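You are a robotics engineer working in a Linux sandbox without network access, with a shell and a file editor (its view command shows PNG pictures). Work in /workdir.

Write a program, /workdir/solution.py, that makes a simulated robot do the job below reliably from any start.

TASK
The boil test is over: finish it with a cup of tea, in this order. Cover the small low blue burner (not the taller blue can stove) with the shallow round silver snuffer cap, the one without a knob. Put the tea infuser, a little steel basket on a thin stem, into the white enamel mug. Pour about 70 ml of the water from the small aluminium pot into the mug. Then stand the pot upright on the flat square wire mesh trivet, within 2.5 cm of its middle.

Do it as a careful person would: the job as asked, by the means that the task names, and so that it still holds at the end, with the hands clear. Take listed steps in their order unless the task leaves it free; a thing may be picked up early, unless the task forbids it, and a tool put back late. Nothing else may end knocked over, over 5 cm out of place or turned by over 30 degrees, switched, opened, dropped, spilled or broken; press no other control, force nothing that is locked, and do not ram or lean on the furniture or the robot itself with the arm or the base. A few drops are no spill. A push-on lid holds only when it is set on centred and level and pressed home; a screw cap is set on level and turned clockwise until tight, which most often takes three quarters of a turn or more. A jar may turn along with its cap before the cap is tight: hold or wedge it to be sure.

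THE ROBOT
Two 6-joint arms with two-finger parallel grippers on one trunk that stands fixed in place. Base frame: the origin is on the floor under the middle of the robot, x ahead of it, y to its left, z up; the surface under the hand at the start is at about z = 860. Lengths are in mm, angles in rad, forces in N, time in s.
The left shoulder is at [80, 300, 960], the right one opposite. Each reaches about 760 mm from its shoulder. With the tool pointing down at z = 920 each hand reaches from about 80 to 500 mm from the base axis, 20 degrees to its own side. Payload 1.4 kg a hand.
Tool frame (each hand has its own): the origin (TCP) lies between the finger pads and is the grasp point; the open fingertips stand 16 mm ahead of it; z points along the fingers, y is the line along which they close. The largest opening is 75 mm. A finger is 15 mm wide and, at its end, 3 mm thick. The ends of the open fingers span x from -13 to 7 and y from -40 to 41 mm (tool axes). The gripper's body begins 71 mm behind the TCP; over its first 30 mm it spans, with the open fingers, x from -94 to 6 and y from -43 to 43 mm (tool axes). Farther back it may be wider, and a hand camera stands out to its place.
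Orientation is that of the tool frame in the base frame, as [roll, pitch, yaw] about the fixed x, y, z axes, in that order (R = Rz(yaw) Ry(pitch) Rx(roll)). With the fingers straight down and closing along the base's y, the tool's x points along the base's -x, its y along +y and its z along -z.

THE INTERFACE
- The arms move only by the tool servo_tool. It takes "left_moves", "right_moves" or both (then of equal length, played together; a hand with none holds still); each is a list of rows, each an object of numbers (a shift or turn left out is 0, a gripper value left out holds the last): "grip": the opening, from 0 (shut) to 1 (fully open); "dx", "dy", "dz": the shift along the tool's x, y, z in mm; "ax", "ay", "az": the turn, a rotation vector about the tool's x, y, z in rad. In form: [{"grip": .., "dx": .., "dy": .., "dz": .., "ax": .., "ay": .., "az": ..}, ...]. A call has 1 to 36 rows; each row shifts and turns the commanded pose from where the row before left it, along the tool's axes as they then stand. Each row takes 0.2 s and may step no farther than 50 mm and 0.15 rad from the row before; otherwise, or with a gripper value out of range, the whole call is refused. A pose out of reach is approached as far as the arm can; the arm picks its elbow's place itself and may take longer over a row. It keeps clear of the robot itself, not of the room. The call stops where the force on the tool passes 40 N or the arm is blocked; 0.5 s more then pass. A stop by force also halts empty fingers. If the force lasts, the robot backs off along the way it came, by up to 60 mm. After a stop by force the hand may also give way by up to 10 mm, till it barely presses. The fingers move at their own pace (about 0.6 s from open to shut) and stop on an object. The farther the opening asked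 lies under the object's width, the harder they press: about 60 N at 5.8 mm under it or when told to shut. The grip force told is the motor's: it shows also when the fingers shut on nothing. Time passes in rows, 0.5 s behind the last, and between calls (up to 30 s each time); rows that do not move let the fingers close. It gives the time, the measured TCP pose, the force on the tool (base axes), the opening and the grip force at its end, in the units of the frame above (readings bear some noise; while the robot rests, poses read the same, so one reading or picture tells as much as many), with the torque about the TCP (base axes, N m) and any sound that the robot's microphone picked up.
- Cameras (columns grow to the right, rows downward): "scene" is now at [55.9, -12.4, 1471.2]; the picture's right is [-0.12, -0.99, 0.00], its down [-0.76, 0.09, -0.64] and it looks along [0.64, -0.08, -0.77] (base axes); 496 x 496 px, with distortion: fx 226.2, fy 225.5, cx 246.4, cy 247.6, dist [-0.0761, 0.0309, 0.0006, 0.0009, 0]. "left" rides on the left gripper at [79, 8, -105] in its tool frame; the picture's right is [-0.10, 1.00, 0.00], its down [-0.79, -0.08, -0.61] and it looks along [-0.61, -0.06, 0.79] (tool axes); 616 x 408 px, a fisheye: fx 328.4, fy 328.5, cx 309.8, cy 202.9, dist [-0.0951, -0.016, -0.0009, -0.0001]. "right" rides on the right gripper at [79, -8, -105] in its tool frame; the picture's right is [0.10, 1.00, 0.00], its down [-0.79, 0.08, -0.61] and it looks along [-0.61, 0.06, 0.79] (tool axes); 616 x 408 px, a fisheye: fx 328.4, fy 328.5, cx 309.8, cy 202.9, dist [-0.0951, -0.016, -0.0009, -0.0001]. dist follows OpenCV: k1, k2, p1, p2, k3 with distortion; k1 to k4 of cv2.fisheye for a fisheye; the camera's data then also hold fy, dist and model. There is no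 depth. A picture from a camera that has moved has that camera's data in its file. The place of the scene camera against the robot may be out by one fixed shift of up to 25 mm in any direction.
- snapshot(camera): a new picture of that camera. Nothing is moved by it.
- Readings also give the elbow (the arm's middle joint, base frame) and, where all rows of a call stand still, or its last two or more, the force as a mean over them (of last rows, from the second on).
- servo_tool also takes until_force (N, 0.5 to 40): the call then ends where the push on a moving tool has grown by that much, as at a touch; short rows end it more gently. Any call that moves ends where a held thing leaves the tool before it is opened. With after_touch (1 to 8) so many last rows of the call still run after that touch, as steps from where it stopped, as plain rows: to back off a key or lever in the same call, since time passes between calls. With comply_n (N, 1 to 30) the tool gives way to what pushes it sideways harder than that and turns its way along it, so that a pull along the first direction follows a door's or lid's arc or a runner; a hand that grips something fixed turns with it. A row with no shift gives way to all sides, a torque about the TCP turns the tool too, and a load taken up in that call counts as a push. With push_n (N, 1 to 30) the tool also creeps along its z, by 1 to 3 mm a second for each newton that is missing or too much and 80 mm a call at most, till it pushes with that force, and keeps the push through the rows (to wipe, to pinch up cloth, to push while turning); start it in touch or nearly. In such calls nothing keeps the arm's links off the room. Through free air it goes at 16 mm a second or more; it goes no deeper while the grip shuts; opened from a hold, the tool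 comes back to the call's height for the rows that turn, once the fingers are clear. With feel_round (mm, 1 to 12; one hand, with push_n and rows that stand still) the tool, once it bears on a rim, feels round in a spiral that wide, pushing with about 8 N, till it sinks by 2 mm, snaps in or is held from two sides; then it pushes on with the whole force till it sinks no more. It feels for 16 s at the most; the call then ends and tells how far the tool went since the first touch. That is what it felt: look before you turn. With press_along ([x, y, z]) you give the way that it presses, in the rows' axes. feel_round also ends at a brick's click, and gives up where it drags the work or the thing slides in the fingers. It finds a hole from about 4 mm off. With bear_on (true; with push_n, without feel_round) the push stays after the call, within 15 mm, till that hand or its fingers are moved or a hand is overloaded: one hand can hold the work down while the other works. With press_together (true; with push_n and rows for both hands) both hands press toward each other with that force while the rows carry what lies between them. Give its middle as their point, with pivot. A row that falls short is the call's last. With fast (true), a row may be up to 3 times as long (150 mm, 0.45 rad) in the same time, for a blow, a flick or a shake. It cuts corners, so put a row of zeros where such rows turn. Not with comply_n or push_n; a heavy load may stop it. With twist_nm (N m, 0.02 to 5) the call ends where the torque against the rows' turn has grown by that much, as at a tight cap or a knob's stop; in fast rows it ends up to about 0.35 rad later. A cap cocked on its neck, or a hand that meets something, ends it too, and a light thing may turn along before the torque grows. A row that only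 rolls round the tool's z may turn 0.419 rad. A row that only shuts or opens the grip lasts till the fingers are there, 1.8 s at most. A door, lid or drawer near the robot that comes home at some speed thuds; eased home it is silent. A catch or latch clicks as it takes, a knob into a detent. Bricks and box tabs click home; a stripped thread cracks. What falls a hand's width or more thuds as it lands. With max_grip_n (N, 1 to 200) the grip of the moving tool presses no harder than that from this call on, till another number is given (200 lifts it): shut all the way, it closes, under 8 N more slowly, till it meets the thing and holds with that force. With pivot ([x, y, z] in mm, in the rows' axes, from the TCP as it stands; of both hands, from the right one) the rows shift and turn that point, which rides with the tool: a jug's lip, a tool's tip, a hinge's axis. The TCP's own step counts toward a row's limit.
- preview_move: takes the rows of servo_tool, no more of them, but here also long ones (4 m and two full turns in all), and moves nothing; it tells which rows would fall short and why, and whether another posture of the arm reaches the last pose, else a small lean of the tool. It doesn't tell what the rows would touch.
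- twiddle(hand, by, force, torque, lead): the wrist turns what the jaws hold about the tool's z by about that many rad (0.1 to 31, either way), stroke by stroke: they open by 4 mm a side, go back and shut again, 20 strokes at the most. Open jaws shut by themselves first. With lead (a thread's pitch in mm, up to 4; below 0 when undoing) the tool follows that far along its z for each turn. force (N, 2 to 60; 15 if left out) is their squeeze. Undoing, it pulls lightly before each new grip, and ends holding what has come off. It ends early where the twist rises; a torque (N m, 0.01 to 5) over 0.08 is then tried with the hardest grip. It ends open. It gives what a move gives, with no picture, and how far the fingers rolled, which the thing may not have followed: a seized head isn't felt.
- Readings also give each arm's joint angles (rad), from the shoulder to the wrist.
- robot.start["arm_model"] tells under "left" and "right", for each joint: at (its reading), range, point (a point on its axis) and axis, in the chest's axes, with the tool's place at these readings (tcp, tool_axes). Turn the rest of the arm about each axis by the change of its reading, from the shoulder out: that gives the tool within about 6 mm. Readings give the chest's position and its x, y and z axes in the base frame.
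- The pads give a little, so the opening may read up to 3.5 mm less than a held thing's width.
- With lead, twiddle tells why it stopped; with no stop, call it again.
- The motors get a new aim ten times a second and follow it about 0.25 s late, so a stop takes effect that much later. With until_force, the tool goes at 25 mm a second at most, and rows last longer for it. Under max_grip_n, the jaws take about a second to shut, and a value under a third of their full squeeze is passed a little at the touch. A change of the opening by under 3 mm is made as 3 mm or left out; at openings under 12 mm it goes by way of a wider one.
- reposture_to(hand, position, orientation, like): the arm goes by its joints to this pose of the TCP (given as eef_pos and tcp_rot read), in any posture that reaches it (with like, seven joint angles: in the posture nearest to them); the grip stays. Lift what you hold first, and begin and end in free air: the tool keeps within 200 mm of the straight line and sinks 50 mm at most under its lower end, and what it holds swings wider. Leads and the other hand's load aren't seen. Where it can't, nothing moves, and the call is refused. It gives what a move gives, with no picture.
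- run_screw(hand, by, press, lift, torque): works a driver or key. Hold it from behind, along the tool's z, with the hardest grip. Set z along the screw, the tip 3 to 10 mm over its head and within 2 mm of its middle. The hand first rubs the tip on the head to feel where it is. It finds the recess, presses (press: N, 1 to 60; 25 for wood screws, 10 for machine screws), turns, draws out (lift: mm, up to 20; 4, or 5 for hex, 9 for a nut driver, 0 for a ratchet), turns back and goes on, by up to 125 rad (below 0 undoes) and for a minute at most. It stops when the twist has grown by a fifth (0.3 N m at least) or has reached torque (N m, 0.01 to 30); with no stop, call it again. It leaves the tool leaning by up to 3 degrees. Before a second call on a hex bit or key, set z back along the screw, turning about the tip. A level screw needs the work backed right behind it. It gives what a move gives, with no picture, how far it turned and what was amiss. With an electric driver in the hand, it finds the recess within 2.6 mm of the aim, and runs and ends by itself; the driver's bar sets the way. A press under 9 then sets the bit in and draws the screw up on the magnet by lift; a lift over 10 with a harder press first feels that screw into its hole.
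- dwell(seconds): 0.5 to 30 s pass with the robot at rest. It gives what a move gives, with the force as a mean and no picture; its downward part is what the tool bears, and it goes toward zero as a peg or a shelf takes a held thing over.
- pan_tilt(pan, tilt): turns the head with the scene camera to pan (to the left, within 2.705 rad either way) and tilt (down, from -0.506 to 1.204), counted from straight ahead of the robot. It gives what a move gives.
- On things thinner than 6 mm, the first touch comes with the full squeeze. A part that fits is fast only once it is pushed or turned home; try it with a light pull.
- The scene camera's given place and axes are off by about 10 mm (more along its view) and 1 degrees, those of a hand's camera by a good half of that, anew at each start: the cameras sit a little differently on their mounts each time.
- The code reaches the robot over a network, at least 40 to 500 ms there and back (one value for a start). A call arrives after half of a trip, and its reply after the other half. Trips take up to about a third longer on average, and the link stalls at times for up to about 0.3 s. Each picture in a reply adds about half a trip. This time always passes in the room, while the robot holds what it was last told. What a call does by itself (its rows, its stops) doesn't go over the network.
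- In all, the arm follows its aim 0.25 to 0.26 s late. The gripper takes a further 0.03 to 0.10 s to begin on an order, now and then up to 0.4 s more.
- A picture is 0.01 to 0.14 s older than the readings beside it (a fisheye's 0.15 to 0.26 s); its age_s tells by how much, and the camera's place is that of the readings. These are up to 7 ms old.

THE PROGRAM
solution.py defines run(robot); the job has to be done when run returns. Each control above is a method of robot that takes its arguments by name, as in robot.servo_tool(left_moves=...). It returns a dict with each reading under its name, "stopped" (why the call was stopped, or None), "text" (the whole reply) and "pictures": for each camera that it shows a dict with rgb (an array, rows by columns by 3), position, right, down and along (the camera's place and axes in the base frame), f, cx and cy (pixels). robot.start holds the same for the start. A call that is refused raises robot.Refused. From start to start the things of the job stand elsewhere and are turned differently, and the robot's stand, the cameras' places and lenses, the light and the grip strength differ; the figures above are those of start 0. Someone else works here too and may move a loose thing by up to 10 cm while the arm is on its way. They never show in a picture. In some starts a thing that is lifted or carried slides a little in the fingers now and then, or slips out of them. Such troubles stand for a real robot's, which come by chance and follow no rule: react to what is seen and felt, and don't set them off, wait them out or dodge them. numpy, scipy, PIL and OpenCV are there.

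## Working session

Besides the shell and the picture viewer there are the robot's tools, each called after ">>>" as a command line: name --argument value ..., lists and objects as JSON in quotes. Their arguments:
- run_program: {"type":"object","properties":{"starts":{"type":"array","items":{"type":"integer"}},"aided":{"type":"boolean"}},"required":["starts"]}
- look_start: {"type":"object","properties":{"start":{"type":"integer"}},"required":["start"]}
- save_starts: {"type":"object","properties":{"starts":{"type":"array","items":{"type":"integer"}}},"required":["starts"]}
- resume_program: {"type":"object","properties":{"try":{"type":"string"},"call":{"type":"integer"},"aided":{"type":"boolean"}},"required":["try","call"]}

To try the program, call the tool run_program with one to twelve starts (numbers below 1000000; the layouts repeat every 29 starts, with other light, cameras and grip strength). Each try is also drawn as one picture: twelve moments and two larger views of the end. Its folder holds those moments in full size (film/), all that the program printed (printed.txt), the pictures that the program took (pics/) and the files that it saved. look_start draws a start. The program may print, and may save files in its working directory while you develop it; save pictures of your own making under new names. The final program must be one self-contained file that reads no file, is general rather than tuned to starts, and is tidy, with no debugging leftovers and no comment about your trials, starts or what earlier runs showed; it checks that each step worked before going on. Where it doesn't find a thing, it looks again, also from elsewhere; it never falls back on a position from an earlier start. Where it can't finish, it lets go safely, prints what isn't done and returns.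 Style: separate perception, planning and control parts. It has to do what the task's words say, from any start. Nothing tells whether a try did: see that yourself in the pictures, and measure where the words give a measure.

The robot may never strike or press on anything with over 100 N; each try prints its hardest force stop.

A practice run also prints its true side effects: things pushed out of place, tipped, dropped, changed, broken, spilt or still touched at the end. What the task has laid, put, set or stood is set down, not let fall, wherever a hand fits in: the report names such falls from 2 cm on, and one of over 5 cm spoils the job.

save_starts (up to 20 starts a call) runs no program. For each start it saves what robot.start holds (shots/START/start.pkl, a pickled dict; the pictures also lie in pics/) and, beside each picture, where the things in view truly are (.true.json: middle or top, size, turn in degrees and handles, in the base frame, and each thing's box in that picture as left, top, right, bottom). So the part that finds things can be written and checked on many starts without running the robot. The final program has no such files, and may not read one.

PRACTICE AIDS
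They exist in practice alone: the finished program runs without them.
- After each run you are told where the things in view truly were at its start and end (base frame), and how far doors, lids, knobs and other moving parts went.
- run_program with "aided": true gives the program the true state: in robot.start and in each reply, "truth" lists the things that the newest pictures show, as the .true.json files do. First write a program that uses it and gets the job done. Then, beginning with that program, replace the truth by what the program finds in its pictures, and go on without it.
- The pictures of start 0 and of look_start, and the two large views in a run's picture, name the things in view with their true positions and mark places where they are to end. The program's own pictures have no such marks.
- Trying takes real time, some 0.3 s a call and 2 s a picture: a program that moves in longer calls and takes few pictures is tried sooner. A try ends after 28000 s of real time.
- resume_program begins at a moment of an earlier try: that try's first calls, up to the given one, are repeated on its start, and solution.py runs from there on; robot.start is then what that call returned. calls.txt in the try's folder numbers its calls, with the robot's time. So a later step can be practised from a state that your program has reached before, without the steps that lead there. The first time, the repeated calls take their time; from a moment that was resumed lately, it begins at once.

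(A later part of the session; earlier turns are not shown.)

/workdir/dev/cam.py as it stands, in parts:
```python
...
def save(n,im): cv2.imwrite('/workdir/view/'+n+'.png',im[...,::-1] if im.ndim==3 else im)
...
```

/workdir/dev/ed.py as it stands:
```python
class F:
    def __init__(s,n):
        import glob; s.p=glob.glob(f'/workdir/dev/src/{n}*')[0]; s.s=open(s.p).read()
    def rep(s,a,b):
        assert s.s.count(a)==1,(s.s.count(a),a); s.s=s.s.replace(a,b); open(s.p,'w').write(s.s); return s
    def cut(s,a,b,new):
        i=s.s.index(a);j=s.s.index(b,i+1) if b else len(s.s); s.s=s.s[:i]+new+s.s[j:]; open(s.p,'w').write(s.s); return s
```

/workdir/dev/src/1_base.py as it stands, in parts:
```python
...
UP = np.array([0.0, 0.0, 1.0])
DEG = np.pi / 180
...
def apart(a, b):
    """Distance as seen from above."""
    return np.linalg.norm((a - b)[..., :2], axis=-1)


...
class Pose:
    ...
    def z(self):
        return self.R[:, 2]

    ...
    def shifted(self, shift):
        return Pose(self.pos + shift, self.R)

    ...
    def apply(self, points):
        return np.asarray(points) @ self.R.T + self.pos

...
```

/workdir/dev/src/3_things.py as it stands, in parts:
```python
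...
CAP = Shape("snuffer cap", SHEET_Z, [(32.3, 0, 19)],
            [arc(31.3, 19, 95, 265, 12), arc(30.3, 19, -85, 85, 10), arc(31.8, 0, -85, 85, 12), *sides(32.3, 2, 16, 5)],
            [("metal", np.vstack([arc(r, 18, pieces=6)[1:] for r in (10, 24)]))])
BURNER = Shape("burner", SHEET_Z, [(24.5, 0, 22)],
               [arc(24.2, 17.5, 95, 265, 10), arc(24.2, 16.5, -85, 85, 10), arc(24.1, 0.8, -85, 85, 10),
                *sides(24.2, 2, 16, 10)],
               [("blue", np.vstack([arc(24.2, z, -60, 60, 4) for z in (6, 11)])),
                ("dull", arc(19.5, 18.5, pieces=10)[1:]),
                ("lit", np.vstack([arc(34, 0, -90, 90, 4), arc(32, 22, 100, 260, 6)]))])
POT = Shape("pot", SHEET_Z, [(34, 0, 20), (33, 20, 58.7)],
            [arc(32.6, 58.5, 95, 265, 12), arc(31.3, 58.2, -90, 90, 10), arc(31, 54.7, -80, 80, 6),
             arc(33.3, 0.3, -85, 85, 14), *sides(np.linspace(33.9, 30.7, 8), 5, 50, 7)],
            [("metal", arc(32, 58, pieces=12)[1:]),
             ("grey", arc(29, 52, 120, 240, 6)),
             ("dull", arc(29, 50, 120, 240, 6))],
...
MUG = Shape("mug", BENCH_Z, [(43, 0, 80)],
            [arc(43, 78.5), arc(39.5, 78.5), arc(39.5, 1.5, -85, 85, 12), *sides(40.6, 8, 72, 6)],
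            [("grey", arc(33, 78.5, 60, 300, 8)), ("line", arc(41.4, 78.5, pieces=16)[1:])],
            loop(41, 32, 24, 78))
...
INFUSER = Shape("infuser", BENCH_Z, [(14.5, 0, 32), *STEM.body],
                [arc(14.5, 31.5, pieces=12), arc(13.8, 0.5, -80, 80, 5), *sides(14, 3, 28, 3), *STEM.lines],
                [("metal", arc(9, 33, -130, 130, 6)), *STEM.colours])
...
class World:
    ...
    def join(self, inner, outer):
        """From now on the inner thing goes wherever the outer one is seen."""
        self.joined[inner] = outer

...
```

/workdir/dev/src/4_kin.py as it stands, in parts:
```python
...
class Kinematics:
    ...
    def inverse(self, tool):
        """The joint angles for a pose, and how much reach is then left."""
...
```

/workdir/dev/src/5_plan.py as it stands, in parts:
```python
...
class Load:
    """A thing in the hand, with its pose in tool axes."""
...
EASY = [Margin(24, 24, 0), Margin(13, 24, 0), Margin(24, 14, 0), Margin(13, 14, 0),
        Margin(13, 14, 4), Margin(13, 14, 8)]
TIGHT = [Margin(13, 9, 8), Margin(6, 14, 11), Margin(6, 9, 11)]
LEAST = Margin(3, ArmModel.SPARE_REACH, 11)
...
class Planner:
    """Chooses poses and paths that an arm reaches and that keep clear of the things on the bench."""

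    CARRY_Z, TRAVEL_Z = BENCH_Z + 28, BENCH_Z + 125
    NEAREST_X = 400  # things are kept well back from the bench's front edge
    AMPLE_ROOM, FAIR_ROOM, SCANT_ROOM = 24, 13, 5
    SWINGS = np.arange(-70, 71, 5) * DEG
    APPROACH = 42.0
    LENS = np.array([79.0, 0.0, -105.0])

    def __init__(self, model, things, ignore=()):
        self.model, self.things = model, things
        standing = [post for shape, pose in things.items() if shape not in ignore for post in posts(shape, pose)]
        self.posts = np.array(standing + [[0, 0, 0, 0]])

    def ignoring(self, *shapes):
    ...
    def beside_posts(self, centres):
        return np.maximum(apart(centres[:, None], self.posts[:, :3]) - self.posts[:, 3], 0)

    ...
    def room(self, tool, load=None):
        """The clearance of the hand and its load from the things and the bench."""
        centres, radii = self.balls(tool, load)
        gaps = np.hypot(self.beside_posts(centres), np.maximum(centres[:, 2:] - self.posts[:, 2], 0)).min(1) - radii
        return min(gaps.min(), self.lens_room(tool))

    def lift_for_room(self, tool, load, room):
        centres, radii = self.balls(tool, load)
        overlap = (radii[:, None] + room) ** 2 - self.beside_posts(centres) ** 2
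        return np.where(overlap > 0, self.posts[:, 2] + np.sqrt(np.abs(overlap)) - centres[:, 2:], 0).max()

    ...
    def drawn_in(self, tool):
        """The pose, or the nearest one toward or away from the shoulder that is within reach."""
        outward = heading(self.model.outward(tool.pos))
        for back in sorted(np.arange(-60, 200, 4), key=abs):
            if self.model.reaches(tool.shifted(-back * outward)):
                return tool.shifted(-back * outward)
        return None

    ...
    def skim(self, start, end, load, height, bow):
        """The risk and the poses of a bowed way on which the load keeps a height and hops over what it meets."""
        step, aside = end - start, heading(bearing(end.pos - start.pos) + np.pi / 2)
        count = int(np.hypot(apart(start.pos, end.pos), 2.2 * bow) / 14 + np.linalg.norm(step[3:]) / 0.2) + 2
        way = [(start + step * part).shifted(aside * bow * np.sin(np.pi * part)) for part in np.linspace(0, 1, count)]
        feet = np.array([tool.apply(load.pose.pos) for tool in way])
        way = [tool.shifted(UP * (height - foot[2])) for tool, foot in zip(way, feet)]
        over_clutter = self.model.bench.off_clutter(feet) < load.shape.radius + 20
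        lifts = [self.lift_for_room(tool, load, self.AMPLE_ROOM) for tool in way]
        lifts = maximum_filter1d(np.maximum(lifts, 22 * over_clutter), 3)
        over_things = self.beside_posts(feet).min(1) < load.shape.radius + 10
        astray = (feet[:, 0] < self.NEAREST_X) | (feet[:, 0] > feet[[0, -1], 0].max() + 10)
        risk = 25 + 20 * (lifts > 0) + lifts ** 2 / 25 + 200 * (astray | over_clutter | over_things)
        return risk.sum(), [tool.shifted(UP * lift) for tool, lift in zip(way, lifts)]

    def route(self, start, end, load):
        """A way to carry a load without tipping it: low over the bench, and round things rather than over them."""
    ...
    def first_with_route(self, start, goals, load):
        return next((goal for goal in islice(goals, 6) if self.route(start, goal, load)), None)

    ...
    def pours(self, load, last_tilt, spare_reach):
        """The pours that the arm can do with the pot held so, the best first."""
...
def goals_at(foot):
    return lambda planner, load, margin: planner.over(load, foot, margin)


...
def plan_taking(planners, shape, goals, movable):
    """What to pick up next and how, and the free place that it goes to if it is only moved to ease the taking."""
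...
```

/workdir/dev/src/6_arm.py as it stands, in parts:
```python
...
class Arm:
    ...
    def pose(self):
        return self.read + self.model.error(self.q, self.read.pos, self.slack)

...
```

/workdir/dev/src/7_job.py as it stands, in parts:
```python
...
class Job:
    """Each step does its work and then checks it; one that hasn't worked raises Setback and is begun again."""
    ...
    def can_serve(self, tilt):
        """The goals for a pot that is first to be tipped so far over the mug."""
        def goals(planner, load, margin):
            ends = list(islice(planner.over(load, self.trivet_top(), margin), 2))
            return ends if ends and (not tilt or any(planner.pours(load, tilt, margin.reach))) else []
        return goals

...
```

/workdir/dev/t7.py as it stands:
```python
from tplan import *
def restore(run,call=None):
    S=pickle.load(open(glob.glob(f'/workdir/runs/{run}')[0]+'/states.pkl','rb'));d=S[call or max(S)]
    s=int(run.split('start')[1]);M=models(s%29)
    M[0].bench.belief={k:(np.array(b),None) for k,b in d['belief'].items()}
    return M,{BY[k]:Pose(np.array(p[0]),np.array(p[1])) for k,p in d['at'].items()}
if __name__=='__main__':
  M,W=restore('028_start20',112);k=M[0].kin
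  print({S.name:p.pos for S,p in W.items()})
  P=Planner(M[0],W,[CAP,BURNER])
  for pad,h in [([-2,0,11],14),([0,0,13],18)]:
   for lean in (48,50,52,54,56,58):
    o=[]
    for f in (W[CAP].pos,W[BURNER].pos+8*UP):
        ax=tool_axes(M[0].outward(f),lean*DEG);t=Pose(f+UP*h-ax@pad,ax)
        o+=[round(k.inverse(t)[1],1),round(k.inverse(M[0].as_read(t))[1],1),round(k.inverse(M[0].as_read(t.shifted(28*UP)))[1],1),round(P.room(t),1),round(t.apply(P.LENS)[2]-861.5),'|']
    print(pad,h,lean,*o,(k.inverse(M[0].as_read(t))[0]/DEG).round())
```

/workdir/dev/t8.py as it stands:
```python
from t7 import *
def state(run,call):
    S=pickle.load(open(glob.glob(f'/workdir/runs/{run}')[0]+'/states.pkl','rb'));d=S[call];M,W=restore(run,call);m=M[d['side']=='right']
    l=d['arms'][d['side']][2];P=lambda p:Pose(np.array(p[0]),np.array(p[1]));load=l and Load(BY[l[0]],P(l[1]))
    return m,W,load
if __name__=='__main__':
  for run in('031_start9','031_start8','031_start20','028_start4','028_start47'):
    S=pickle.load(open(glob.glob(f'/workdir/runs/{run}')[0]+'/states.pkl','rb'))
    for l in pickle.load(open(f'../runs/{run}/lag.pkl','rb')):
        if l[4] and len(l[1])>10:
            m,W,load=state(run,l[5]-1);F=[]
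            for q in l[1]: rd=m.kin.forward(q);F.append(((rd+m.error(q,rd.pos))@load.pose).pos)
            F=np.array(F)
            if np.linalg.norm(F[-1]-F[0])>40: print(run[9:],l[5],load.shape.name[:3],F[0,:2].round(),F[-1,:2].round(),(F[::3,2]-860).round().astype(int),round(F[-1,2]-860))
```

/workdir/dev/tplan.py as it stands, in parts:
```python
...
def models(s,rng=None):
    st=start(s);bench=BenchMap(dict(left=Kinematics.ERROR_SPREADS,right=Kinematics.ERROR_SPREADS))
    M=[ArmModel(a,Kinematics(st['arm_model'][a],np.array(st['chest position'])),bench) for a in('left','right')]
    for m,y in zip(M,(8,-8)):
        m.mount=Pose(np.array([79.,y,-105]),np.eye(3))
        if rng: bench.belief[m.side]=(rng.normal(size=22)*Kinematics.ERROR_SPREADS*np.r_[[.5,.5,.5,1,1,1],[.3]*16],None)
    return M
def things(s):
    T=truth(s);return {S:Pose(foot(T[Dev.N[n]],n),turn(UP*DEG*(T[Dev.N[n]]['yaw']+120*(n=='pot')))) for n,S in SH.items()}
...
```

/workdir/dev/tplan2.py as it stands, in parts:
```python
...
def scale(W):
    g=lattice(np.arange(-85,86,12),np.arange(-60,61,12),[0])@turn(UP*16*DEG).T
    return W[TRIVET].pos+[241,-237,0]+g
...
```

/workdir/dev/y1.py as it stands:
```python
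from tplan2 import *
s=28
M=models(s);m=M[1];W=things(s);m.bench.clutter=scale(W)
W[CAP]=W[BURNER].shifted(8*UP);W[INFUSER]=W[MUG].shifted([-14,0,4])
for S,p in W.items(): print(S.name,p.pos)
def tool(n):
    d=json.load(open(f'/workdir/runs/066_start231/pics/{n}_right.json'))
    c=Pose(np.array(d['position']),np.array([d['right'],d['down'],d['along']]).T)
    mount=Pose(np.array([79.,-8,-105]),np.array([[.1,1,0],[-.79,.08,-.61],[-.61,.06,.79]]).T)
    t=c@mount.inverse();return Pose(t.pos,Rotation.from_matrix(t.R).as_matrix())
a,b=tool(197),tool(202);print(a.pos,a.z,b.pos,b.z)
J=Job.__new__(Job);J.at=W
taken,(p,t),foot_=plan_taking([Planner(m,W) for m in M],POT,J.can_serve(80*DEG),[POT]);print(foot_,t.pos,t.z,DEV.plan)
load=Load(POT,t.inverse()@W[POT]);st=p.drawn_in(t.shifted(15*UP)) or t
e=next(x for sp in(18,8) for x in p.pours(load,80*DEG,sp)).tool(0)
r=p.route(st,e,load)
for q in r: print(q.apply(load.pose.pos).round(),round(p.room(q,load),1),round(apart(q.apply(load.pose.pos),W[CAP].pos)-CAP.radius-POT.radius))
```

```bash
cd /workdir/dev; cat > y2.py <<'E'
exec(open('y1.py').read().split("J=Job")[0])
p=Planner(m,W,[POT])
pot=Pose(a.apply([-2,0,7])-45*UP,W[POT].R);load=Load(POT,a.inverse()@pot);print('foot',pot.pos)
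for k,x in enumerate(islice(p.pours(load,80*DEG,18),3)):
    e=x.tool(0);print('end',e.pos,e.z)
    ways=sorted(((*p.skim(a,e,load,p.CARRY_Z,b),b) for b in(0,40,-40,80,-80,130,-130)),key=lambda o:o[0])
    print([(b,round(r)) for r,w,b in ways])
    w=[w for r,w,b in ways if b==-130][0]
    if k==0:
      for q in w: f=q.apply(load.pose.pos);print(f.round(),q.z.round(2),round(p.room(q,load),1),round(apart(f,W[CAP].pos)-CAP.radius-POT.radius))
E
python3 y2.py; python3 t8.py | head -30
```

```text
snuffer cap [ 610.  -105.   869.5]
burner [ 610.  -105.   861.5]
pot [ 729.27 -145.54  861.5 ]
mug [ 460.22 -264.24  860.  ]
infuser [ 446.22 -264.24  864.  ]
trivet [495. -70. 860.]
[ 725.2  -149.23  930.96] [ 0.67  0.61 -0.43] [ 485.87 -131.01  944.26] [ 0.9   0.01 -0.44]
foot [ 730.43 -144.31  884.73]
end [ 451.04 -282.51 1025.23] [ 0.82  0.36 -0.43]
[(0, 8322), (40, 8508), (80, 8773), (130, 9233), (-130, 9328), (-40, 11128), (-80, 11253)]
[ 730. -144.  888.] [ 0.67  0.61 -0.43] 59.1 60
[ 716. -137.  888.] [ 0.67  0.6  -0.43] 44.8 45
[ 702. -130.  907.] [ 0.68  0.59 -0.43] 35.3 29
[ 688. -123.  912.] [ 0.68  0.59 -0.43] 28.6 14
[ 675. -116.  912.] [ 0.69  0.58 -0.43] 24.1 -1
[ 661. -110.  912.] [ 0.7   0.57 -0.43] 24.0 -15
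[ 648. -105.  912.] [ 0.7   0.57 -0.43] 24.0 -29
[ 635. -100.  912.] [ 0.71  0.56 -0.43] 24.0 -41
[622. -95. 912.] [ 0.71  0.55 -0.43] 24.0 -51
[610. -92. 912.] [ 0.72  0.55 -0.43] 24.0 -53
[598. -89. 912.] [ 0.72  0.54 -0.43] 24.0 -47
[587. -88. 912.] [ 0.73  0.53 -0.43] 24.0 -37
[576. -87. 912.] [ 0.73  0.52 -0.43] 24.0 -28
[565. -87. 912.] [ 0.74  0.52 -0.43] 24.0 -18
[555. -89. 912.] [ 0.74  0.51 -0.43] 24.0 -9
[546. -91. 912.] [ 0.75  0.5  -0.43] 24.0 -1
[537. -95. 912.] [ 0.76  0.49 -0.43] 25.6 7
[ 529. -100.  911.] [ 0.76  0.49 -0.43] 27.6 15
[ 521. -106.  906.] [ 0.76  0.48 -0.43] 29.5 22
[ 514. -113.  895.] [ 0.77  0.47 -0.43] 31.1 30
[ 507. -121.  896.] [ 0.77  0.46 -0.43] 30.0 37
[ 501. -130.  900.] [ 0.78  0.45 -0.43] 27.8 45
[ 496. -140.  928.] [ 0.78  0.45 -0.43] 35.2 53
[ 490. -151.  943.] [ 0.79  0.44 -0.43] 32.8 62
[ 486. -163.  958.] [ 0.79  0.43 -0.43] 33.9 71
[ 481. -176.  964.] [ 0.8   0.42 -0.43] 28.5 81
[ 477. -189.  970.] [ 0.8   0.41 -0.43] 30.0 91
[ 473. -203.  988.] [ 0.81  0.41 -0.43] 34.6 102
[ 470. -218.  993.] [ 0.81  0.4  -0.43] 28.0 114
[ 467. -233.  993.] [ 0.81  0.39 -0.43] 24.0 126
[ 464. -248.  993.] [ 0.82  0.38 -0.43] 24.0 139
[ 461. -264.  993.] [ 0.82  0.37 -0.43] 24.0 152
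[ 458. -280.  993.] [ 0.82  0.36 -0.43] 24.0 165
end [ 451.39 -283.54 1025.23] [ 0.75  0.5  -0.43]
[(0, 7443), (80, 8023), (40, 8067), (130, 8927), (-130, 9848), (-40, 10669), (-80, 11472)]
end [ 451.92 -284.45 1025.23] [ 0.65  0.62 -0.43]
[(0, 6867), (40, 7405), (80, 8028), (130, 8588), (-40, 10157), (-130, 10503), (-80, 11927)]
9 62 snu [639. 122.] [636.  11.] [ 33  60  87 115 133 133 133 107  81  54] 46
9 103 inf [498. 124.] [ 319. -230.] [ 27  54  80 105 105 105 106 106 106 106 105  92] 92
9 113 inf [ 378. -218.] [ 378. -219.] [77 54 30 17 14] 15
9 198 pot [ 710. -117.] [ 355. -267.] [ 52  80 108 136 145 146 147 148 150 151 152 154] 155
9 251 pot [ 680. -168.] [ 379. -264.] [ 37  65  91 118 136 137 137 138 139 140 141 143] 144
9 276 pot [ 403. -199.] [471. -45.] [147 131 116 101  85  57] 47
8 107 inf [498. 217.] [ 384. -164.] [32 57 62 68 73 78 84 89 94 99] 101
8 120 inf [ 425. -231.] [ 425. -231.] [91 68 44 31 28] 29
8 165 pot [761. -97.] [ 409. -247.] [ 50  79 105 131 157 166 166 166 166 166 166 166] 166
8 190 pot [ 449. -212.] [485. -31.] [147 133 118 104  90  66  37] 27
8 238 pot [503. -13.] [ 451. -187.] [ 41  68  94 121 124 127 130 133 136 140 143 146] 148
8 261 pot [ 434. -227.] [397. -83.] [159 156 153 150 148 145 142 139 136 133] 131
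8 266 pot [408. -74.] [498. -16.] [119  95  71  41] 26
20 68 snu [719. 165.] [706.  66.] [41 66 69 72] 58
20 115 inf [474. 155.] [ 494. -214.] [27 52 57 63 68 74 79 84 89] 91
20 126 inf [ 555. -202.] [ 555. -202.] [75 52 28 15 12] 13
20 174 pot [708. -43.] [ 526. -253.] [ 51  80 109 137 166 167 168 168 168 168 166 142] 134
20 180 pot [ 523. -255.] [ 568. -215.] [127 151 152 127] 118
20 199 pot [ 580. -192.] [707. -46.] [173 160 147 133 120 106  92  78  61  37] 21
20 247 pot [705. -43.] [532.  21.] [30 55 55 55 55 55 27] 27
4 66 snu [626. 171.] [630.  39.] [38 56 58 61] 63
4 109 inf [383. 193.] [ 377. -168.] [ 26  54  80 106 106 106 106 106 106 106 106] 92
4 121 inf [ 437. -152.] [ 437. -152.] [83 59 36 22 19] 20
4 178 pot [725. -57.] [ 384. -147.] [ 38  65  94 123 151 161 161 161 160 160 161 161] 144
4 190 pot [ 403. -149.] [ 459. -127.] [136 161 161 144] 128
4 208 pot [ 465. -134.] [490.  24.] [157 139 121 103  81  52] 32
47 63 inf [603. 106.] [400.   0.] [21 48 56 64 71 79 86] 86
47 68 inf [399.  -3.] [399.  -3.] [76 52 29 15 12] 13
47 96 snu [719. 186.] [672.  76.] [23 50 49 49 36] 36
47 145 inf [397.   7.] [ 490. -249.] [ 19  47  57  68  78  88  98 109] 109
```

```bash
cd /workdir; cat > solution.py <<'E'
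def run(robot):
    s=robot.start
    print({k:s[k] for k in s if k in('right_eef_pos','right_tcp_rot','right_finger_gap')})
    seen={}
    for c in ("right","scene"):
        for t in robot.snapshot(camera=c)['truth']: seen[t['name']]=t
    for n in ('silver snuffer cap','aluminium pot'):
        t=seen.get(n)
        if t: print(n,t['centre'],'tilt',t['tilt'],t['foot_top_z'])
E
```

```text
(no output)
```

>>> resume_program --try "066_start231" --call 164 --aided true

```text
start 231: the program ran to its end; ended at 339 s after 2 calls; force stops 0; side effects: pot is still touched; picture: runs/071_start231/film.png
truly, at the start (base frame, mm): silver snuffer cap middle [632.0, 8.0, 871.0], turned 0.0 degrees; small blue burner middle [610.0, -105.0, 873.0], turned 60.0 degrees; steel tea infuser middle [446.0, 8.0, 912.0], turned 17.0 degrees; enamel mug middle [463.0, -280.0, 900.0], turned -80.0 degrees; aluminium pot middle [727.0, -150.0, 891.0], turned 153.0 degrees; mesh trivet top top [495.0, -70.0, 862.0], turned -90.0 degrees; lighter trigger middle [617.0, 390.0, 881.0], slid to -0.0 (shut 0.0, open 3.0); green long lighter middle [619.0, 363.0, 870.0], turned -86.0 degrees; square mesh trivet middle [495.0, -70.0, 861.0], turned -90.0 degrees; aluminium pot lid middle [745.0, 305.0, 870.0], turned -90.0 degrees; grey stopwatch middle [735.0, 400.0, 868.0], turned -102.0 degrees; scale power button middle [669.0, -282.0, 876.0], slid to -0.0 (shut 0.0, open 2.0); scale tare button middle [693.0, -365.0, 876.0], slid to -0.0 (shut 0.0, open 2.0); small measuring cup middle [795.0, 205.0, 880.0], turned -70.0 degrees; notebook middle [735.0, 535.0, 866.0], turned -86.0 degrees; pen middle [815.0, 400.0, 865.0], turned -82.0 degrees
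truly, at the end (base frame, mm): silver snuffer cap middle [611.0, -106.0, 879.0], turned -9.0 degrees; small blue burner middle [610.0, -105.0, 873.0], turned 60.0 degrees; steel tea infuser middle [443.0, -268.0, 916.0], turned -19.0 degrees; enamel mug middle [463.0, -280.0, 900.0], turned -80.0 degrees; aluminium pot middle [727.0, -152.0, 907.0], turned 153.0 degrees; mesh trivet top top [495.0, -70.0, 862.0], turned -90.0 degrees; aluminium heat sheet middle [694.0, -71.0, 861.0], turned -90.0 degrees; small mesh pot stand middle [739.0, -32.0, 880.0], turned -62.0 degrees; clear water bottle middle [852.0, -171.0, 958.0], turned -90.0 degrees; braided probe lead middle [863.0, -188.0, 937.0]; black digital scale middle [736.0, -307.0, 869.0], turned -74.0 degrees; thermometer probe middle [856.0, -178.0, 981.0], turned -90.0 degrees; brass grommet middle [884.0, -223.0, 864.0], turned -90.0 degrees; dark weighing dish middle [853.0, -281.0, 875.0], turned -90.0 degrees; flat brown burner middle [815.0, 35.0, 867.0], turned -30.0 degrees; square mesh trivet middle [495.0, -70.0, 861.0], turned -90.0 degrees
truly, parts that move: lighter trigger slides from 0 (shut) to 3 (open) mm: -0 at the start, -0 to -0 on the way, -0 at the end; scale power button slides from 0 (shut) to 2 (open) mm: -0 at the start, -0 to -0 on the way, -0 at the end; scale tare button slides from 0 (shut) to 2 (open) mm: -0 at the start, -0 to -0 on the way, -0 at the end
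{'right_eef_pos': [726.0, -149.9, 928.2], 'right_tcp_rot': [-3.047, 1.119, -2.297], 'right_finger_gap': 62.6}
silver snuffer cap [611.0, -106.0, 879.0] tilt 0 [870.0, 889.0]
aluminium pot [727.0, -152.0, 907.0] tilt 0 [878.0, 937.0]
```

>>> resume_program --try "066_start231" --call 165 --aided true

```text
start 231: the program ran to its end; ended at 347 s after 2 calls; force stops 0; side effects: pot is still touched; picture: runs/072_start231/film.png
truly, at the start (base frame, mm): silver snuffer cap middle [632.0, 8.0, 871.0], turned 0.0 degrees; small blue burner middle [610.0, -105.0, 873.0], turned 60.0 degrees; steel tea infuser middle [446.0, 8.0, 912.0], turned 17.0 degrees; enamel mug middle [463.0, -280.0, 900.0], turned -80.0 degrees; aluminium pot middle [727.0, -150.0, 891.0], turned 153.0 degrees; mesh trivet top top [495.0, -70.0, 862.0], turned -90.0 degrees; lighter trigger middle [617.0, 390.0, 881.0], slid to -0.0 (shut 0.0, open 3.0); green long lighter middle [619.0, 363.0, 870.0], turned -86.0 degrees; square mesh trivet middle [495.0, -70.0, 861.0], turned -90.0 degrees; aluminium pot lid middle [745.0, 305.0, 870.0], turned -90.0 degrees; grey stopwatch middle [735.0, 400.0, 868.0], turned -102.0 degrees; scale power button middle [669.0, -282.0, 876.0], slid to -0.0 (shut 0.0, open 2.0); scale tare button middle [693.0, -365.0, 876.0], slid to -0.0 (shut 0.0, open 2.0); small measuring cup middle [795.0, 205.0, 880.0], turned -70.0 degrees; notebook middle [735.0, 535.0, 866.0], turned -86.0 degrees; pen middle [815.0, 400.0, 865.0], turned -82.0 degrees
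truly, at the end (base frame, mm): silver snuffer cap middle [611.0, -106.0, 879.0], turned -9.0 degrees; small blue burner middle [610.0, -105.0, 873.0], turned 60.0 degrees; steel tea infuser middle [443.0, -268.0, 916.0], turned -19.0 degrees; enamel mug middle [463.0, -280.0, 900.0], turned -80.0 degrees; aluminium pot middle [490.0, -134.0, 926.0], turned 112.0 degrees; mesh trivet top top [495.0, -70.0, 862.0], turned -90.0 degrees; square mesh trivet middle [495.0, -70.0, 861.0], turned -90.0 degrees; aluminium heat sheet middle [694.0, -71.0, 861.0], turned -90.0 degrees; scale power button middle [669.0, -282.0, 876.0], slid to -0.0 (shut 0.0, open 2.0); small mesh pot stand middle [739.0, -32.0, 880.0], turned -62.0 degrees; black digital scale middle [736.0, -307.0, 869.0], turned -74.0 degrees; scale tare button middle [693.0, -365.0, 876.0], slid to -0.0 (shut 0.0, open 2.0); clear water bottle middle [852.0, -171.0, 958.0], turned -90.0 degrees; lighter trigger middle [617.0, 390.0, 881.0], slid to -0.0 (shut 0.0, open 3.0); green long lighter middle [619.0, 363.0, 870.0], turned -86.0 degrees; flat brown burner middle [815.0, 35.0, 867.0], turned -30.0 degrees
truly, parts that move: lighter trigger slides from 0 (shut) to 3 (open) mm: -0 at the start, -0 to -0 on the way, -0 at the end; scale power button slides from 0 (shut) to 2 (open) mm: -0 at the start, -0 to -0 on the way, -0 at the end; scale tare button slides from 0 (shut) to 2 (open) mm: -0 at the start, -0 to -0 on the way, -0 at the end
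{'right_eef_pos': [489.0, -131.5, 946.0], 'right_tcp_rot': [-3.065, 1.122, -3.042], 'right_finger_gap': 62.6}
silver snuffer cap [611.0, -106.0, 879.0] tilt 0 [870.0, 889.0]
aluminium pot [490.0, -134.0, 926.0] tilt 1 [896.0, 956.0]
```

```bash
cd /workdir; cp dev/old/final_065.py solution.py
```

```text
(no output)
```

```bash
cd /workdir; paste /tmp/a /tmp/b | sed -n 35,70p | tr '\n\t' '; '; python3 - <<'E'
from PIL import Image, ImageDraw
import glob
fs=[f for f in sorted(glob.glob('/workdir/runs/066_start231/pics/*.png')) if int(f.split('/')[-1][:3])>=202]
W=Image.new('RGB',(370*5,245*((len(fs)+4)//5)))
for i,f in enumerate(fs):
    im=Image.open(f).convert('RGB').resize((370,245),Image.LANCZOS).rotate(180); ImageDraw.Draw(im).text((4,4),f[-14:],fill='yellow')
    W.paste(im,(370*(i%5),245*(i//5)))
W.save('/workdir/view/b.png')
E
```

```text
168 202_right.png;179 214_right.png;182 218_right.png;185 221_right.png;188 224_right.png;192 229_right.png;195 232_right.png;200 238_right.png;208 246_right.png;217 256_right.png;220 259_right.png;223 262_right.png;226 266_right.png;230 270_right.png;233 273_right.png;237 278_right.png;245 286_right.png;249 290_right.png;253 295_right.png;259 301_right.png;265 308_right.png;270 313_right.png;274 317_right.png;289 333_right.png;292 336_right.png;295 339_right.png;299 344_right.png;
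```

View /workdir/view/b.png

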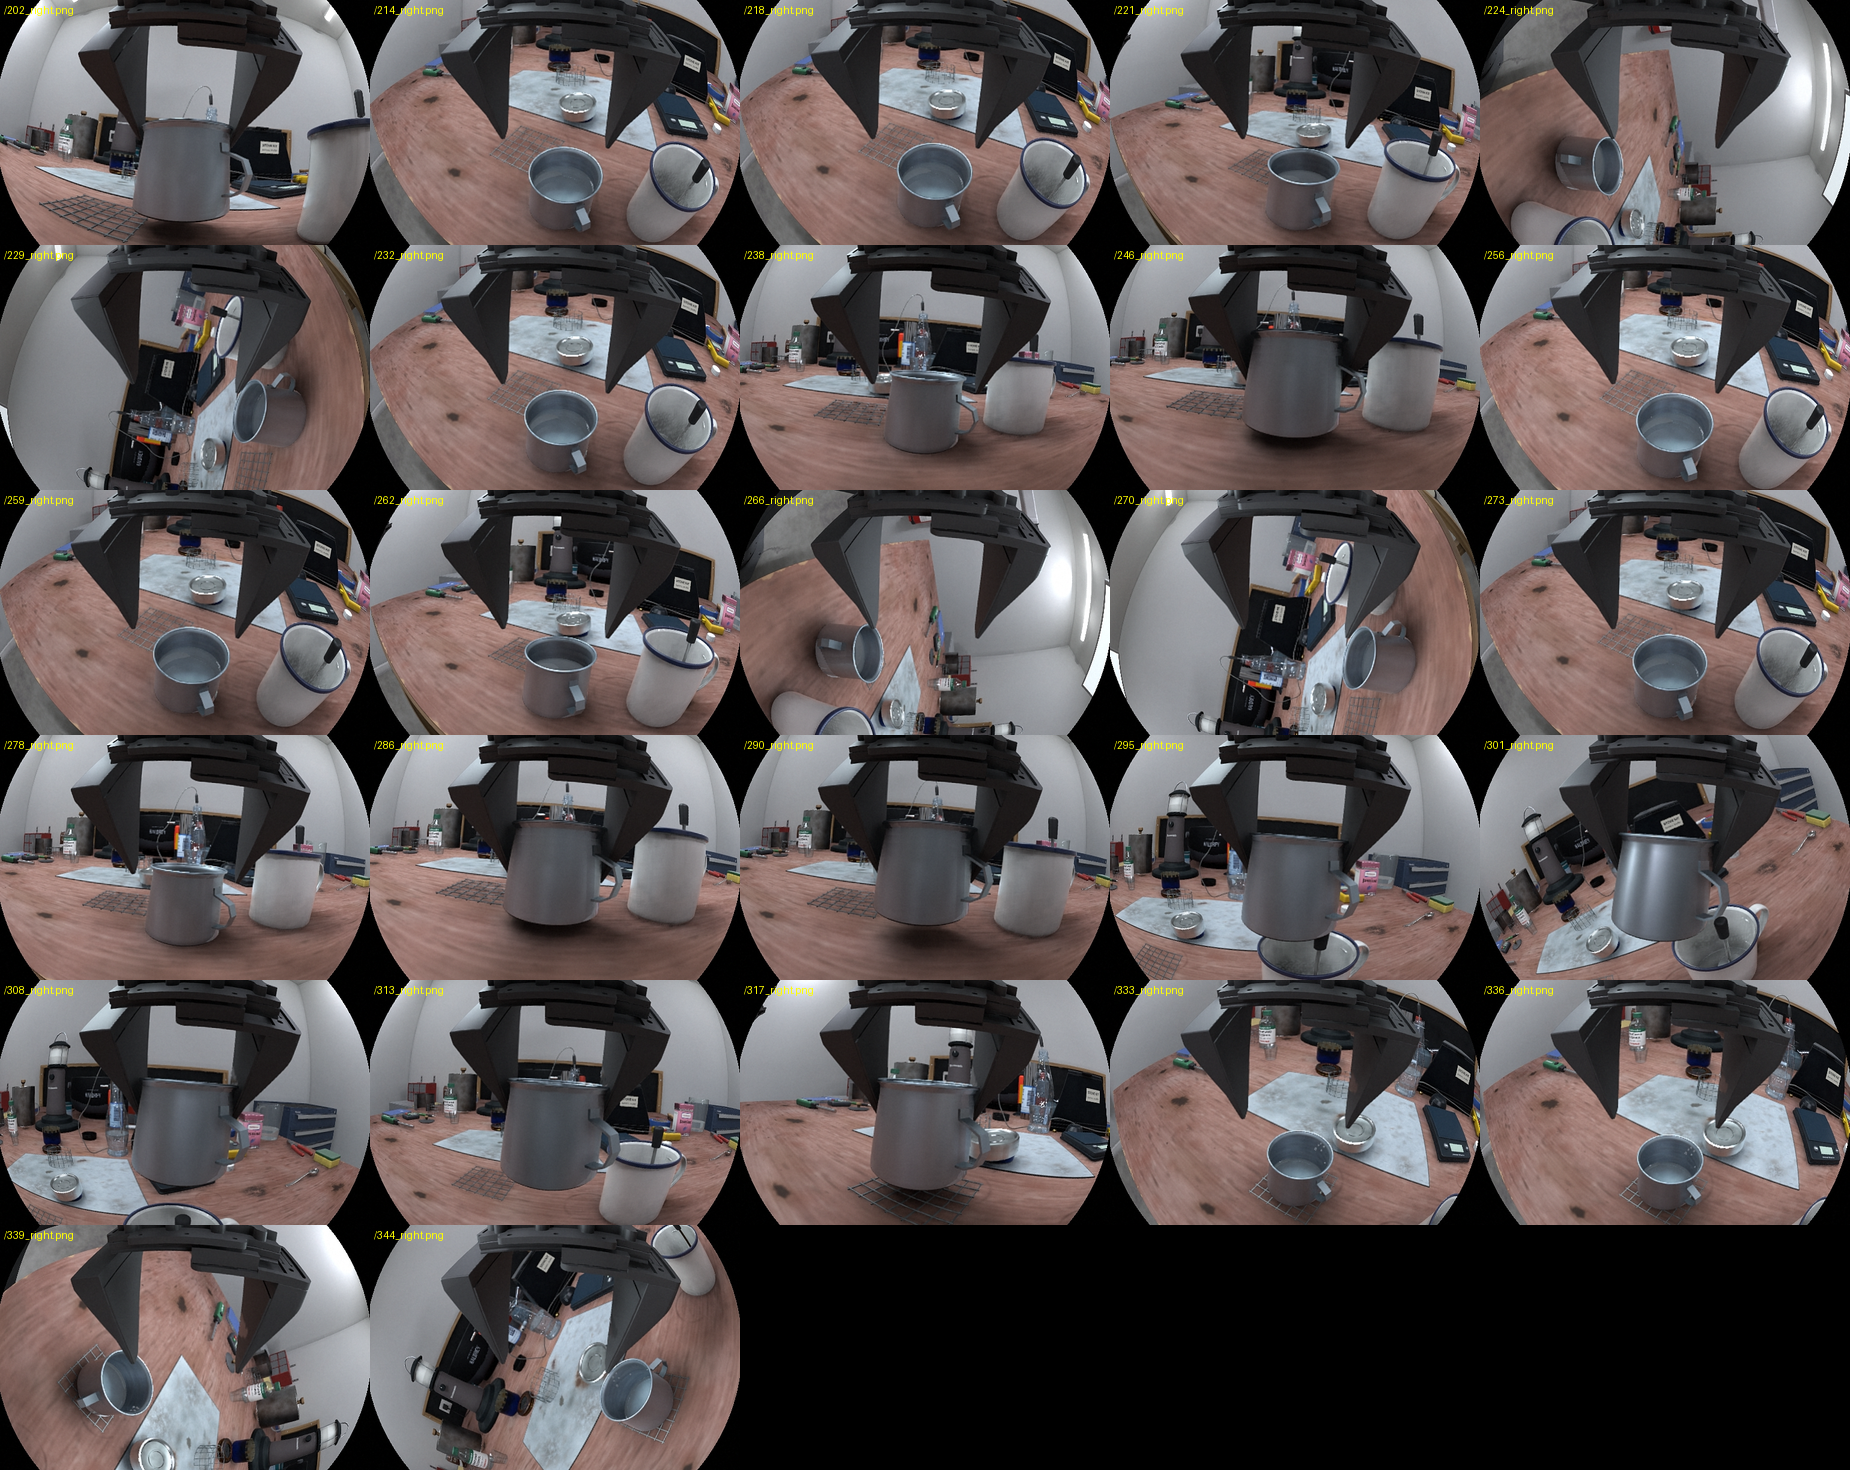

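```bash
cd /workdir; cp runs/072_start231/solution.py solution.py
```

```text
(no output)
```

>>> resume_program --try "066_start231" --call 168 --aided true

```text
start 231: the program ran to its end; ended at 351 s after 2 calls; force stops 0; side effects: pot is still touched; picture: runs/073_start231/film.png
truly, at the start (base frame, mm): silver snuffer cap middle [632.0, 8.0, 871.0], turned 0.0 degrees; small blue burner middle [610.0, -105.0, 873.0], turned 60.0 degrees; steel tea infuser middle [446.0, 8.0, 912.0], turned 17.0 degrees; enamel mug middle [463.0, -280.0, 900.0], turned -80.0 degrees; aluminium pot middle [727.0, -150.0, 891.0], turned 153.0 degrees; mesh trivet top top [495.0, -70.0, 862.0], turned -90.0 degrees; lighter trigger middle [617.0, 390.0, 881.0], slid to -0.0 (shut 0.0, open 3.0); green long lighter middle [619.0, 363.0, 870.0], turned -86.0 degrees; square mesh trivet middle [495.0, -70.0, 861.0], turned -90.0 degrees; aluminium pot lid middle [745.0, 305.0, 870.0], turned -90.0 degrees; grey stopwatch middle [735.0, 400.0, 868.0], turned -102.0 degrees; scale power button middle [669.0, -282.0, 876.0], slid to -0.0 (shut 0.0, open 2.0); scale tare button middle [693.0, -365.0, 876.0], slid to -0.0 (shut 0.0, open 2.0); small measuring cup middle [795.0, 205.0, 880.0], turned -70.0 degrees; notebook middle [735.0, 535.0, 866.0], turned -86.0 degrees; pen middle [815.0, 400.0, 865.0], turned -82.0 degrees
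truly, at the end (base frame, mm): silver snuffer cap middle [611.0, -106.0, 879.0], turned -9.0 degrees; small blue burner middle [610.0, -105.0, 873.0], turned 60.0 degrees; steel tea infuser middle [443.0, -268.0, 916.0], turned -19.0 degrees; enamel mug middle [463.0, -280.0, 900.0], turned -80.0 degrees; aluminium pot middle [488.0, -136.0, 923.0], turned 112.0 degrees; mesh trivet top top [495.0, -70.0, 862.0], turned -90.0 degrees; square mesh trivet middle [495.0, -70.0, 861.0], turned -90.0 degrees; aluminium heat sheet middle [694.0, -71.0, 861.0], turned -90.0 degrees; scale power button middle [669.0, -282.0, 876.0], slid to -0.0 (shut 0.0, open 2.0); small mesh pot stand middle [739.0, -32.0, 880.0], turned -62.0 degrees; black digital scale middle [736.0, -307.0, 869.0], turned -74.0 degrees; scale tare button middle [693.0, -365.0, 876.0], slid to -0.0 (shut 0.0, open 2.0); lighter trigger middle [617.0, 390.0, 881.0], slid to -0.0 (shut 0.0, open 3.0); clear water bottle middle [852.0, -171.0, 958.0], turned -90.0 degrees; green long lighter middle [619.0, 363.0, 870.0], turned -86.0 degrees; flat brown burner middle [815.0, 35.0, 867.0], turned -30.0 degrees
truly, parts that move: lighter trigger slides from 0 (shut) to 3 (open) mm: -0 at the start, -0 to -0 on the way, -0 at the end; scale power button slides from 0 (shut) to 2 (open) mm: -0 at the start, -0 to -0 on the way, -0 at the end; scale tare button slides from 0 (shut) to 2 (open) mm: -0 at the start, -0 to -0 on the way, -0 at the end
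{'right_eef_pos': [486.8, -132.2, 943.4], 'right_tcp_rot': [-3.061, 1.117, -3.037], 'right_finger_gap': 62.6}
silver snuffer cap [611.0, -106.0, 879.0] tilt 0 [870.0, 889.0]
aluminium pot [488.0, -136.0, 923.0] tilt 1 [893.0, 954.0]
```

```bash
cd /workdir; cp dev/old/final_065.py solution.py
```

```text
(no output)
```

```bash
cd /workdir/dev; cp -r src old/src_065; python3 - <<'E'
from ed import F
F(5).rep('''    AMPLE_ROOM, FAIR_ROOM, SCANT_ROOM = 24, 13, 5
''','''    AMPLE_ROOM, FAIR_ROOM, SCANT_ROOM = 24, 13, 5
    HOP_ROOM = 42    # over things that are passed on the way, where the arm trails and the load may hang lower
''')
F(5).rep('''        lifts = [self.lift_for_room(tool, load, self.AMPLE_ROOM) for tool in way]
        lifts = maximum_filter1d(np.maximum(lifts, 22 * over_clutter), 3)
        over_things = self.beside_posts(feet).min(1) < load.shape.radius + 10
''','''        over_posts = self.beside_posts(feet) < load.shape.radius + 10
        passed = over_posts.any(0) & ~over_posts[0] & ~over_posts[-1]
        lifts = [self.lift_for_room(tool, load, np.where(passed, self.HOP_ROOM, self.AMPLE_ROOM)) for tool in way]
        lifts = maximum_filter1d(np.maximum(lifts, 22 * over_clutter), 3)
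''')
F(5).rep("200 * (astray | over_clutter | over_things)","200 * (astray | over_clutter | over_posts.any(1))")
E
diff old/src_065/5_plan.py src/5_plan.py
cat > y3.py <<'E'
from tplan2 import *
import tplan2
def plan(M,W,S,goals,mov,first=None):
    o=[]
    for left in(2,1,0):
        try: taken,(p,t),foot=plan_taking([Planner(m,W) for m in M],S,goals,[*mov,S] if left else [])
        except Trouble: return o+['NONE']
        load=Load(taken,t.inverse()@W[taken]);st=p.drawn_in(t.shifted(15*UP)) or t
        def note(r):
            if r is None: o.append('NOROUTE');return
            f=np.array([q.apply(load.pose.pos) for q in r]);hop=''
            for X,x in W.items():
                d=apart(f,x.pos)-X.radius-taken.radius
                if X is not taken and min(d[0],d[-1])>10 and d.min()<10: hop+=f'^{X.name[:3]}{min(Planner(p.model,{X:x}).room(q,load) for q in r):.0f}'
            o.append(f"{taken.name[0]}{'S' if foot is not None else ''}{p.model.side[0]}{len(r)}/{(f[:,2]>908).sum()}{hop}")
        if foot is None and first: e=first(p,load);note(p.route(st,e,load));st=e
        g=goals if foot is None else goals_at(foot)
        e=next(filter(None,(p.first_with_route(st,g(p,load,mg),load) for mg in EASY+TIGHT+[LEAST])),None)
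        note(e and p.route(st,e,load))
        if foot is None: return o
        W[taken]=Pose(foot,W[taken].R)
for s in range(int(sys.argv[1]),29,2):
  R=[]
  for hop in(24,42):
    Planner.HOP_ROOM=hop
    M=models(s,np.random.default_rng(s));W=things(s);out=[];M[0].bench.clutter=scale(W)
    out+=plan(M,W,CAP,goals_at(W[BURNER].pos+8*UP),[INFUSER]);W[CAP]=W[BURNER].shifted(8*UP)
    out+=plan(M,W,INFUSER,goals_at(W[MUG].pos+[-14,0,4]),[]);W[INFUSER]=W[MUG].shifted([-14,0,4])
    J=Job.__new__(Job);J.at=W
    out+=plan(M,W,POT,J.can_serve(80*DEG),[],lambda p,l:next(x for sp in(18,8) for x in p.pours(l,80*DEG,sp)).tool(0))
    R.append(' '.join(out))
  print(s,R[0],'' if R[0]==R[1] else '\n   -> '+R[1],flush=True)
E
(python3 y3.py 0 > /tmp/y0 2>&1 & python3 y3.py 1 > /tmp/y1 2>&1; wait); cat /tmp/y0 /tmp/y1
```

```text
76a77
>     HOP_ROOM = 42    # over things that are passed on the way, where the arm trails and the load may hang lower
146c147,149
<         lifts = [self.lift_for_room(tool, load, self.AMPLE_ROOM) for tool in way]
---
>         over_posts = self.beside_posts(feet) < load.shape.radius + 10
>         passed = over_posts.any(0) & ~over_posts[0] & ~over_posts[-1]
>         lifts = [self.lift_for_room(tool, load, np.where(passed, self.HOP_ROOM, self.AMPLE_ROOM)) for tool in way]
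148d150
<         over_things = self.beside_posts(feet).min(1) < load.shape.radius + 10
150c152
<         risk = 25 + 20 * (lifts > 0) + lifts ** 2 / 25 + 200 * (astray | over_clutter | over_things)
---
>         risk = 25 + 20 * (lifts > 0) + lifts ** 2 / 25 + 200 * (astray | over_clutter | over_posts.any(1))
0 sr14/4 ir45/11^tri294 pr40/17^tri159 pr31/14 
2 sl15/0 ir38/11^tri270 pr38/14^tri136 pr32/15 
   -> sl15/0 ir38/12^tri270 pr38/14^tri136 pr31/15
4 sl13/0 ir34/13 pSr9/0 pr59/50^tri101 pr42/25 
6 sl14/4 ir38/14 pr34/24 pr28/21 
   -> sl14/4 ir40/18 pr34/24 pr28/24
8 sl22/0 il44/13 pSr7/0 pr33/16 pr26/16 
10 sl26/9 iSl29/3^tri420 ir27/13 pr44/20^tri147 pr32/15 
   -> sl26/9 iSl29/3^tri420 ir27/13 pr43/20^tri147 pr26/15
12 sl22/8 ir43/14^tri306 pr45/21^tri101 pr32/15 
   -> sl22/8 ir43/14^tri306 pr45/21^tri101 pr34/17
14 sl13/0 ir28/12 pr35/19^tri136 pr26/17 
   -> sl13/0 ir28/12 pr35/22^tri136 pr30/16
16 sl15/5 il40/12^tri306 pr50/19^tri108 pr29/22 
18 iSl24/3^tri353 sl24/0 ir30/11 pr46/21^tri113 pr47/19 
20 sl11/0 ir38/11 pSr8/0 pr39/18 pr45/20 
22 sl15/0 il29/15^tri353 pl27/14^tri96 pl20/14 
   -> sl15/0 il32/12 pl27/16^tri96 pl20/18
24 sl30/21 il33/11 pl38/16^tri89 pl36/34 
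26 sl24/0 ir40/12^tri409 pr38/14^tri159 pr33/14 
   -> sl24/0 ir40/12^tri409 pr38/14^tri159 pr28/14
28 sr12/0 ir30/12 pr31/25 pr23/16 
1 iSl22/3^tri420 sl23/0^tri94 ir32/12 NONE 
   -> iSl22/3^tri420 sl23/0^tri94 ir33/15 NONE
3 sl24/0^tri94 ir26/12 pr33/27 pr23/18 
   -> sl24/0^tri94 ir26/12 pr32/27 pr23/18
5 sl11/0 ir39/12 pr49/20^tri147 pr30/16 
7 sl26/0^tri106 ir37/16^tri387 pr26/24 pr28/14 
   -> sl26/0^tri106 ir36/11 pr26/24 pr28/14
9 sl26/14 ir34/12^tri341 pSr8/0 pr42/16^tri101 pr25/16 
11 sl9/0 ir30/10 pSl27/7^snu24^tri72 pr33/14 pr28/13 
   -> sl9/0 ir30/10 pSl29/14^snu31^tri72 pr33/14 pr28/13
13 sl12/0 ir41/11 pr44/20 pr32/13 
   -> sl12/0 ir41/11 pr42/23 pr34/15
15 sl22/0 ir37/12 pr32/27^tri124 pr22/18 
   -> sl22/0 ir37/12 pr32/29^tri124 pr22/18
17 sl24/0^tri130 il42/13^tri258 pSr8/0 pr45/19^tri112 pr28/14 
   -> sl24/0^tri130 il42/13^tri258 pSr8/0 pr45/21^tri112 pr30/18
19 sl21/0^tri94 ir45/12^tri258 pr38/15 pr30/15 
   -> sl21/0^tri94 ir46/14^tri258 pr34/14 pr30/17
21 sl11/0 ir46/12 pr39/18^tri101 pr31/14 
   -> sl11/0 ir46/12 pr38/19^tri101 pr31/14
23 sl23/3^tri71 ir42/13^tri341 pr44/19^tri193 pr27/14 
   -> sl23/3^tri71 ir42/13^tri341 pr44/21^tri192 pr28/18
25 sl11/5 iSl26/3 ir31/11 pr46/20 pr48/19 
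27 sl11/0 ir29/12 pr52/20^tri165 pr29/17 
```

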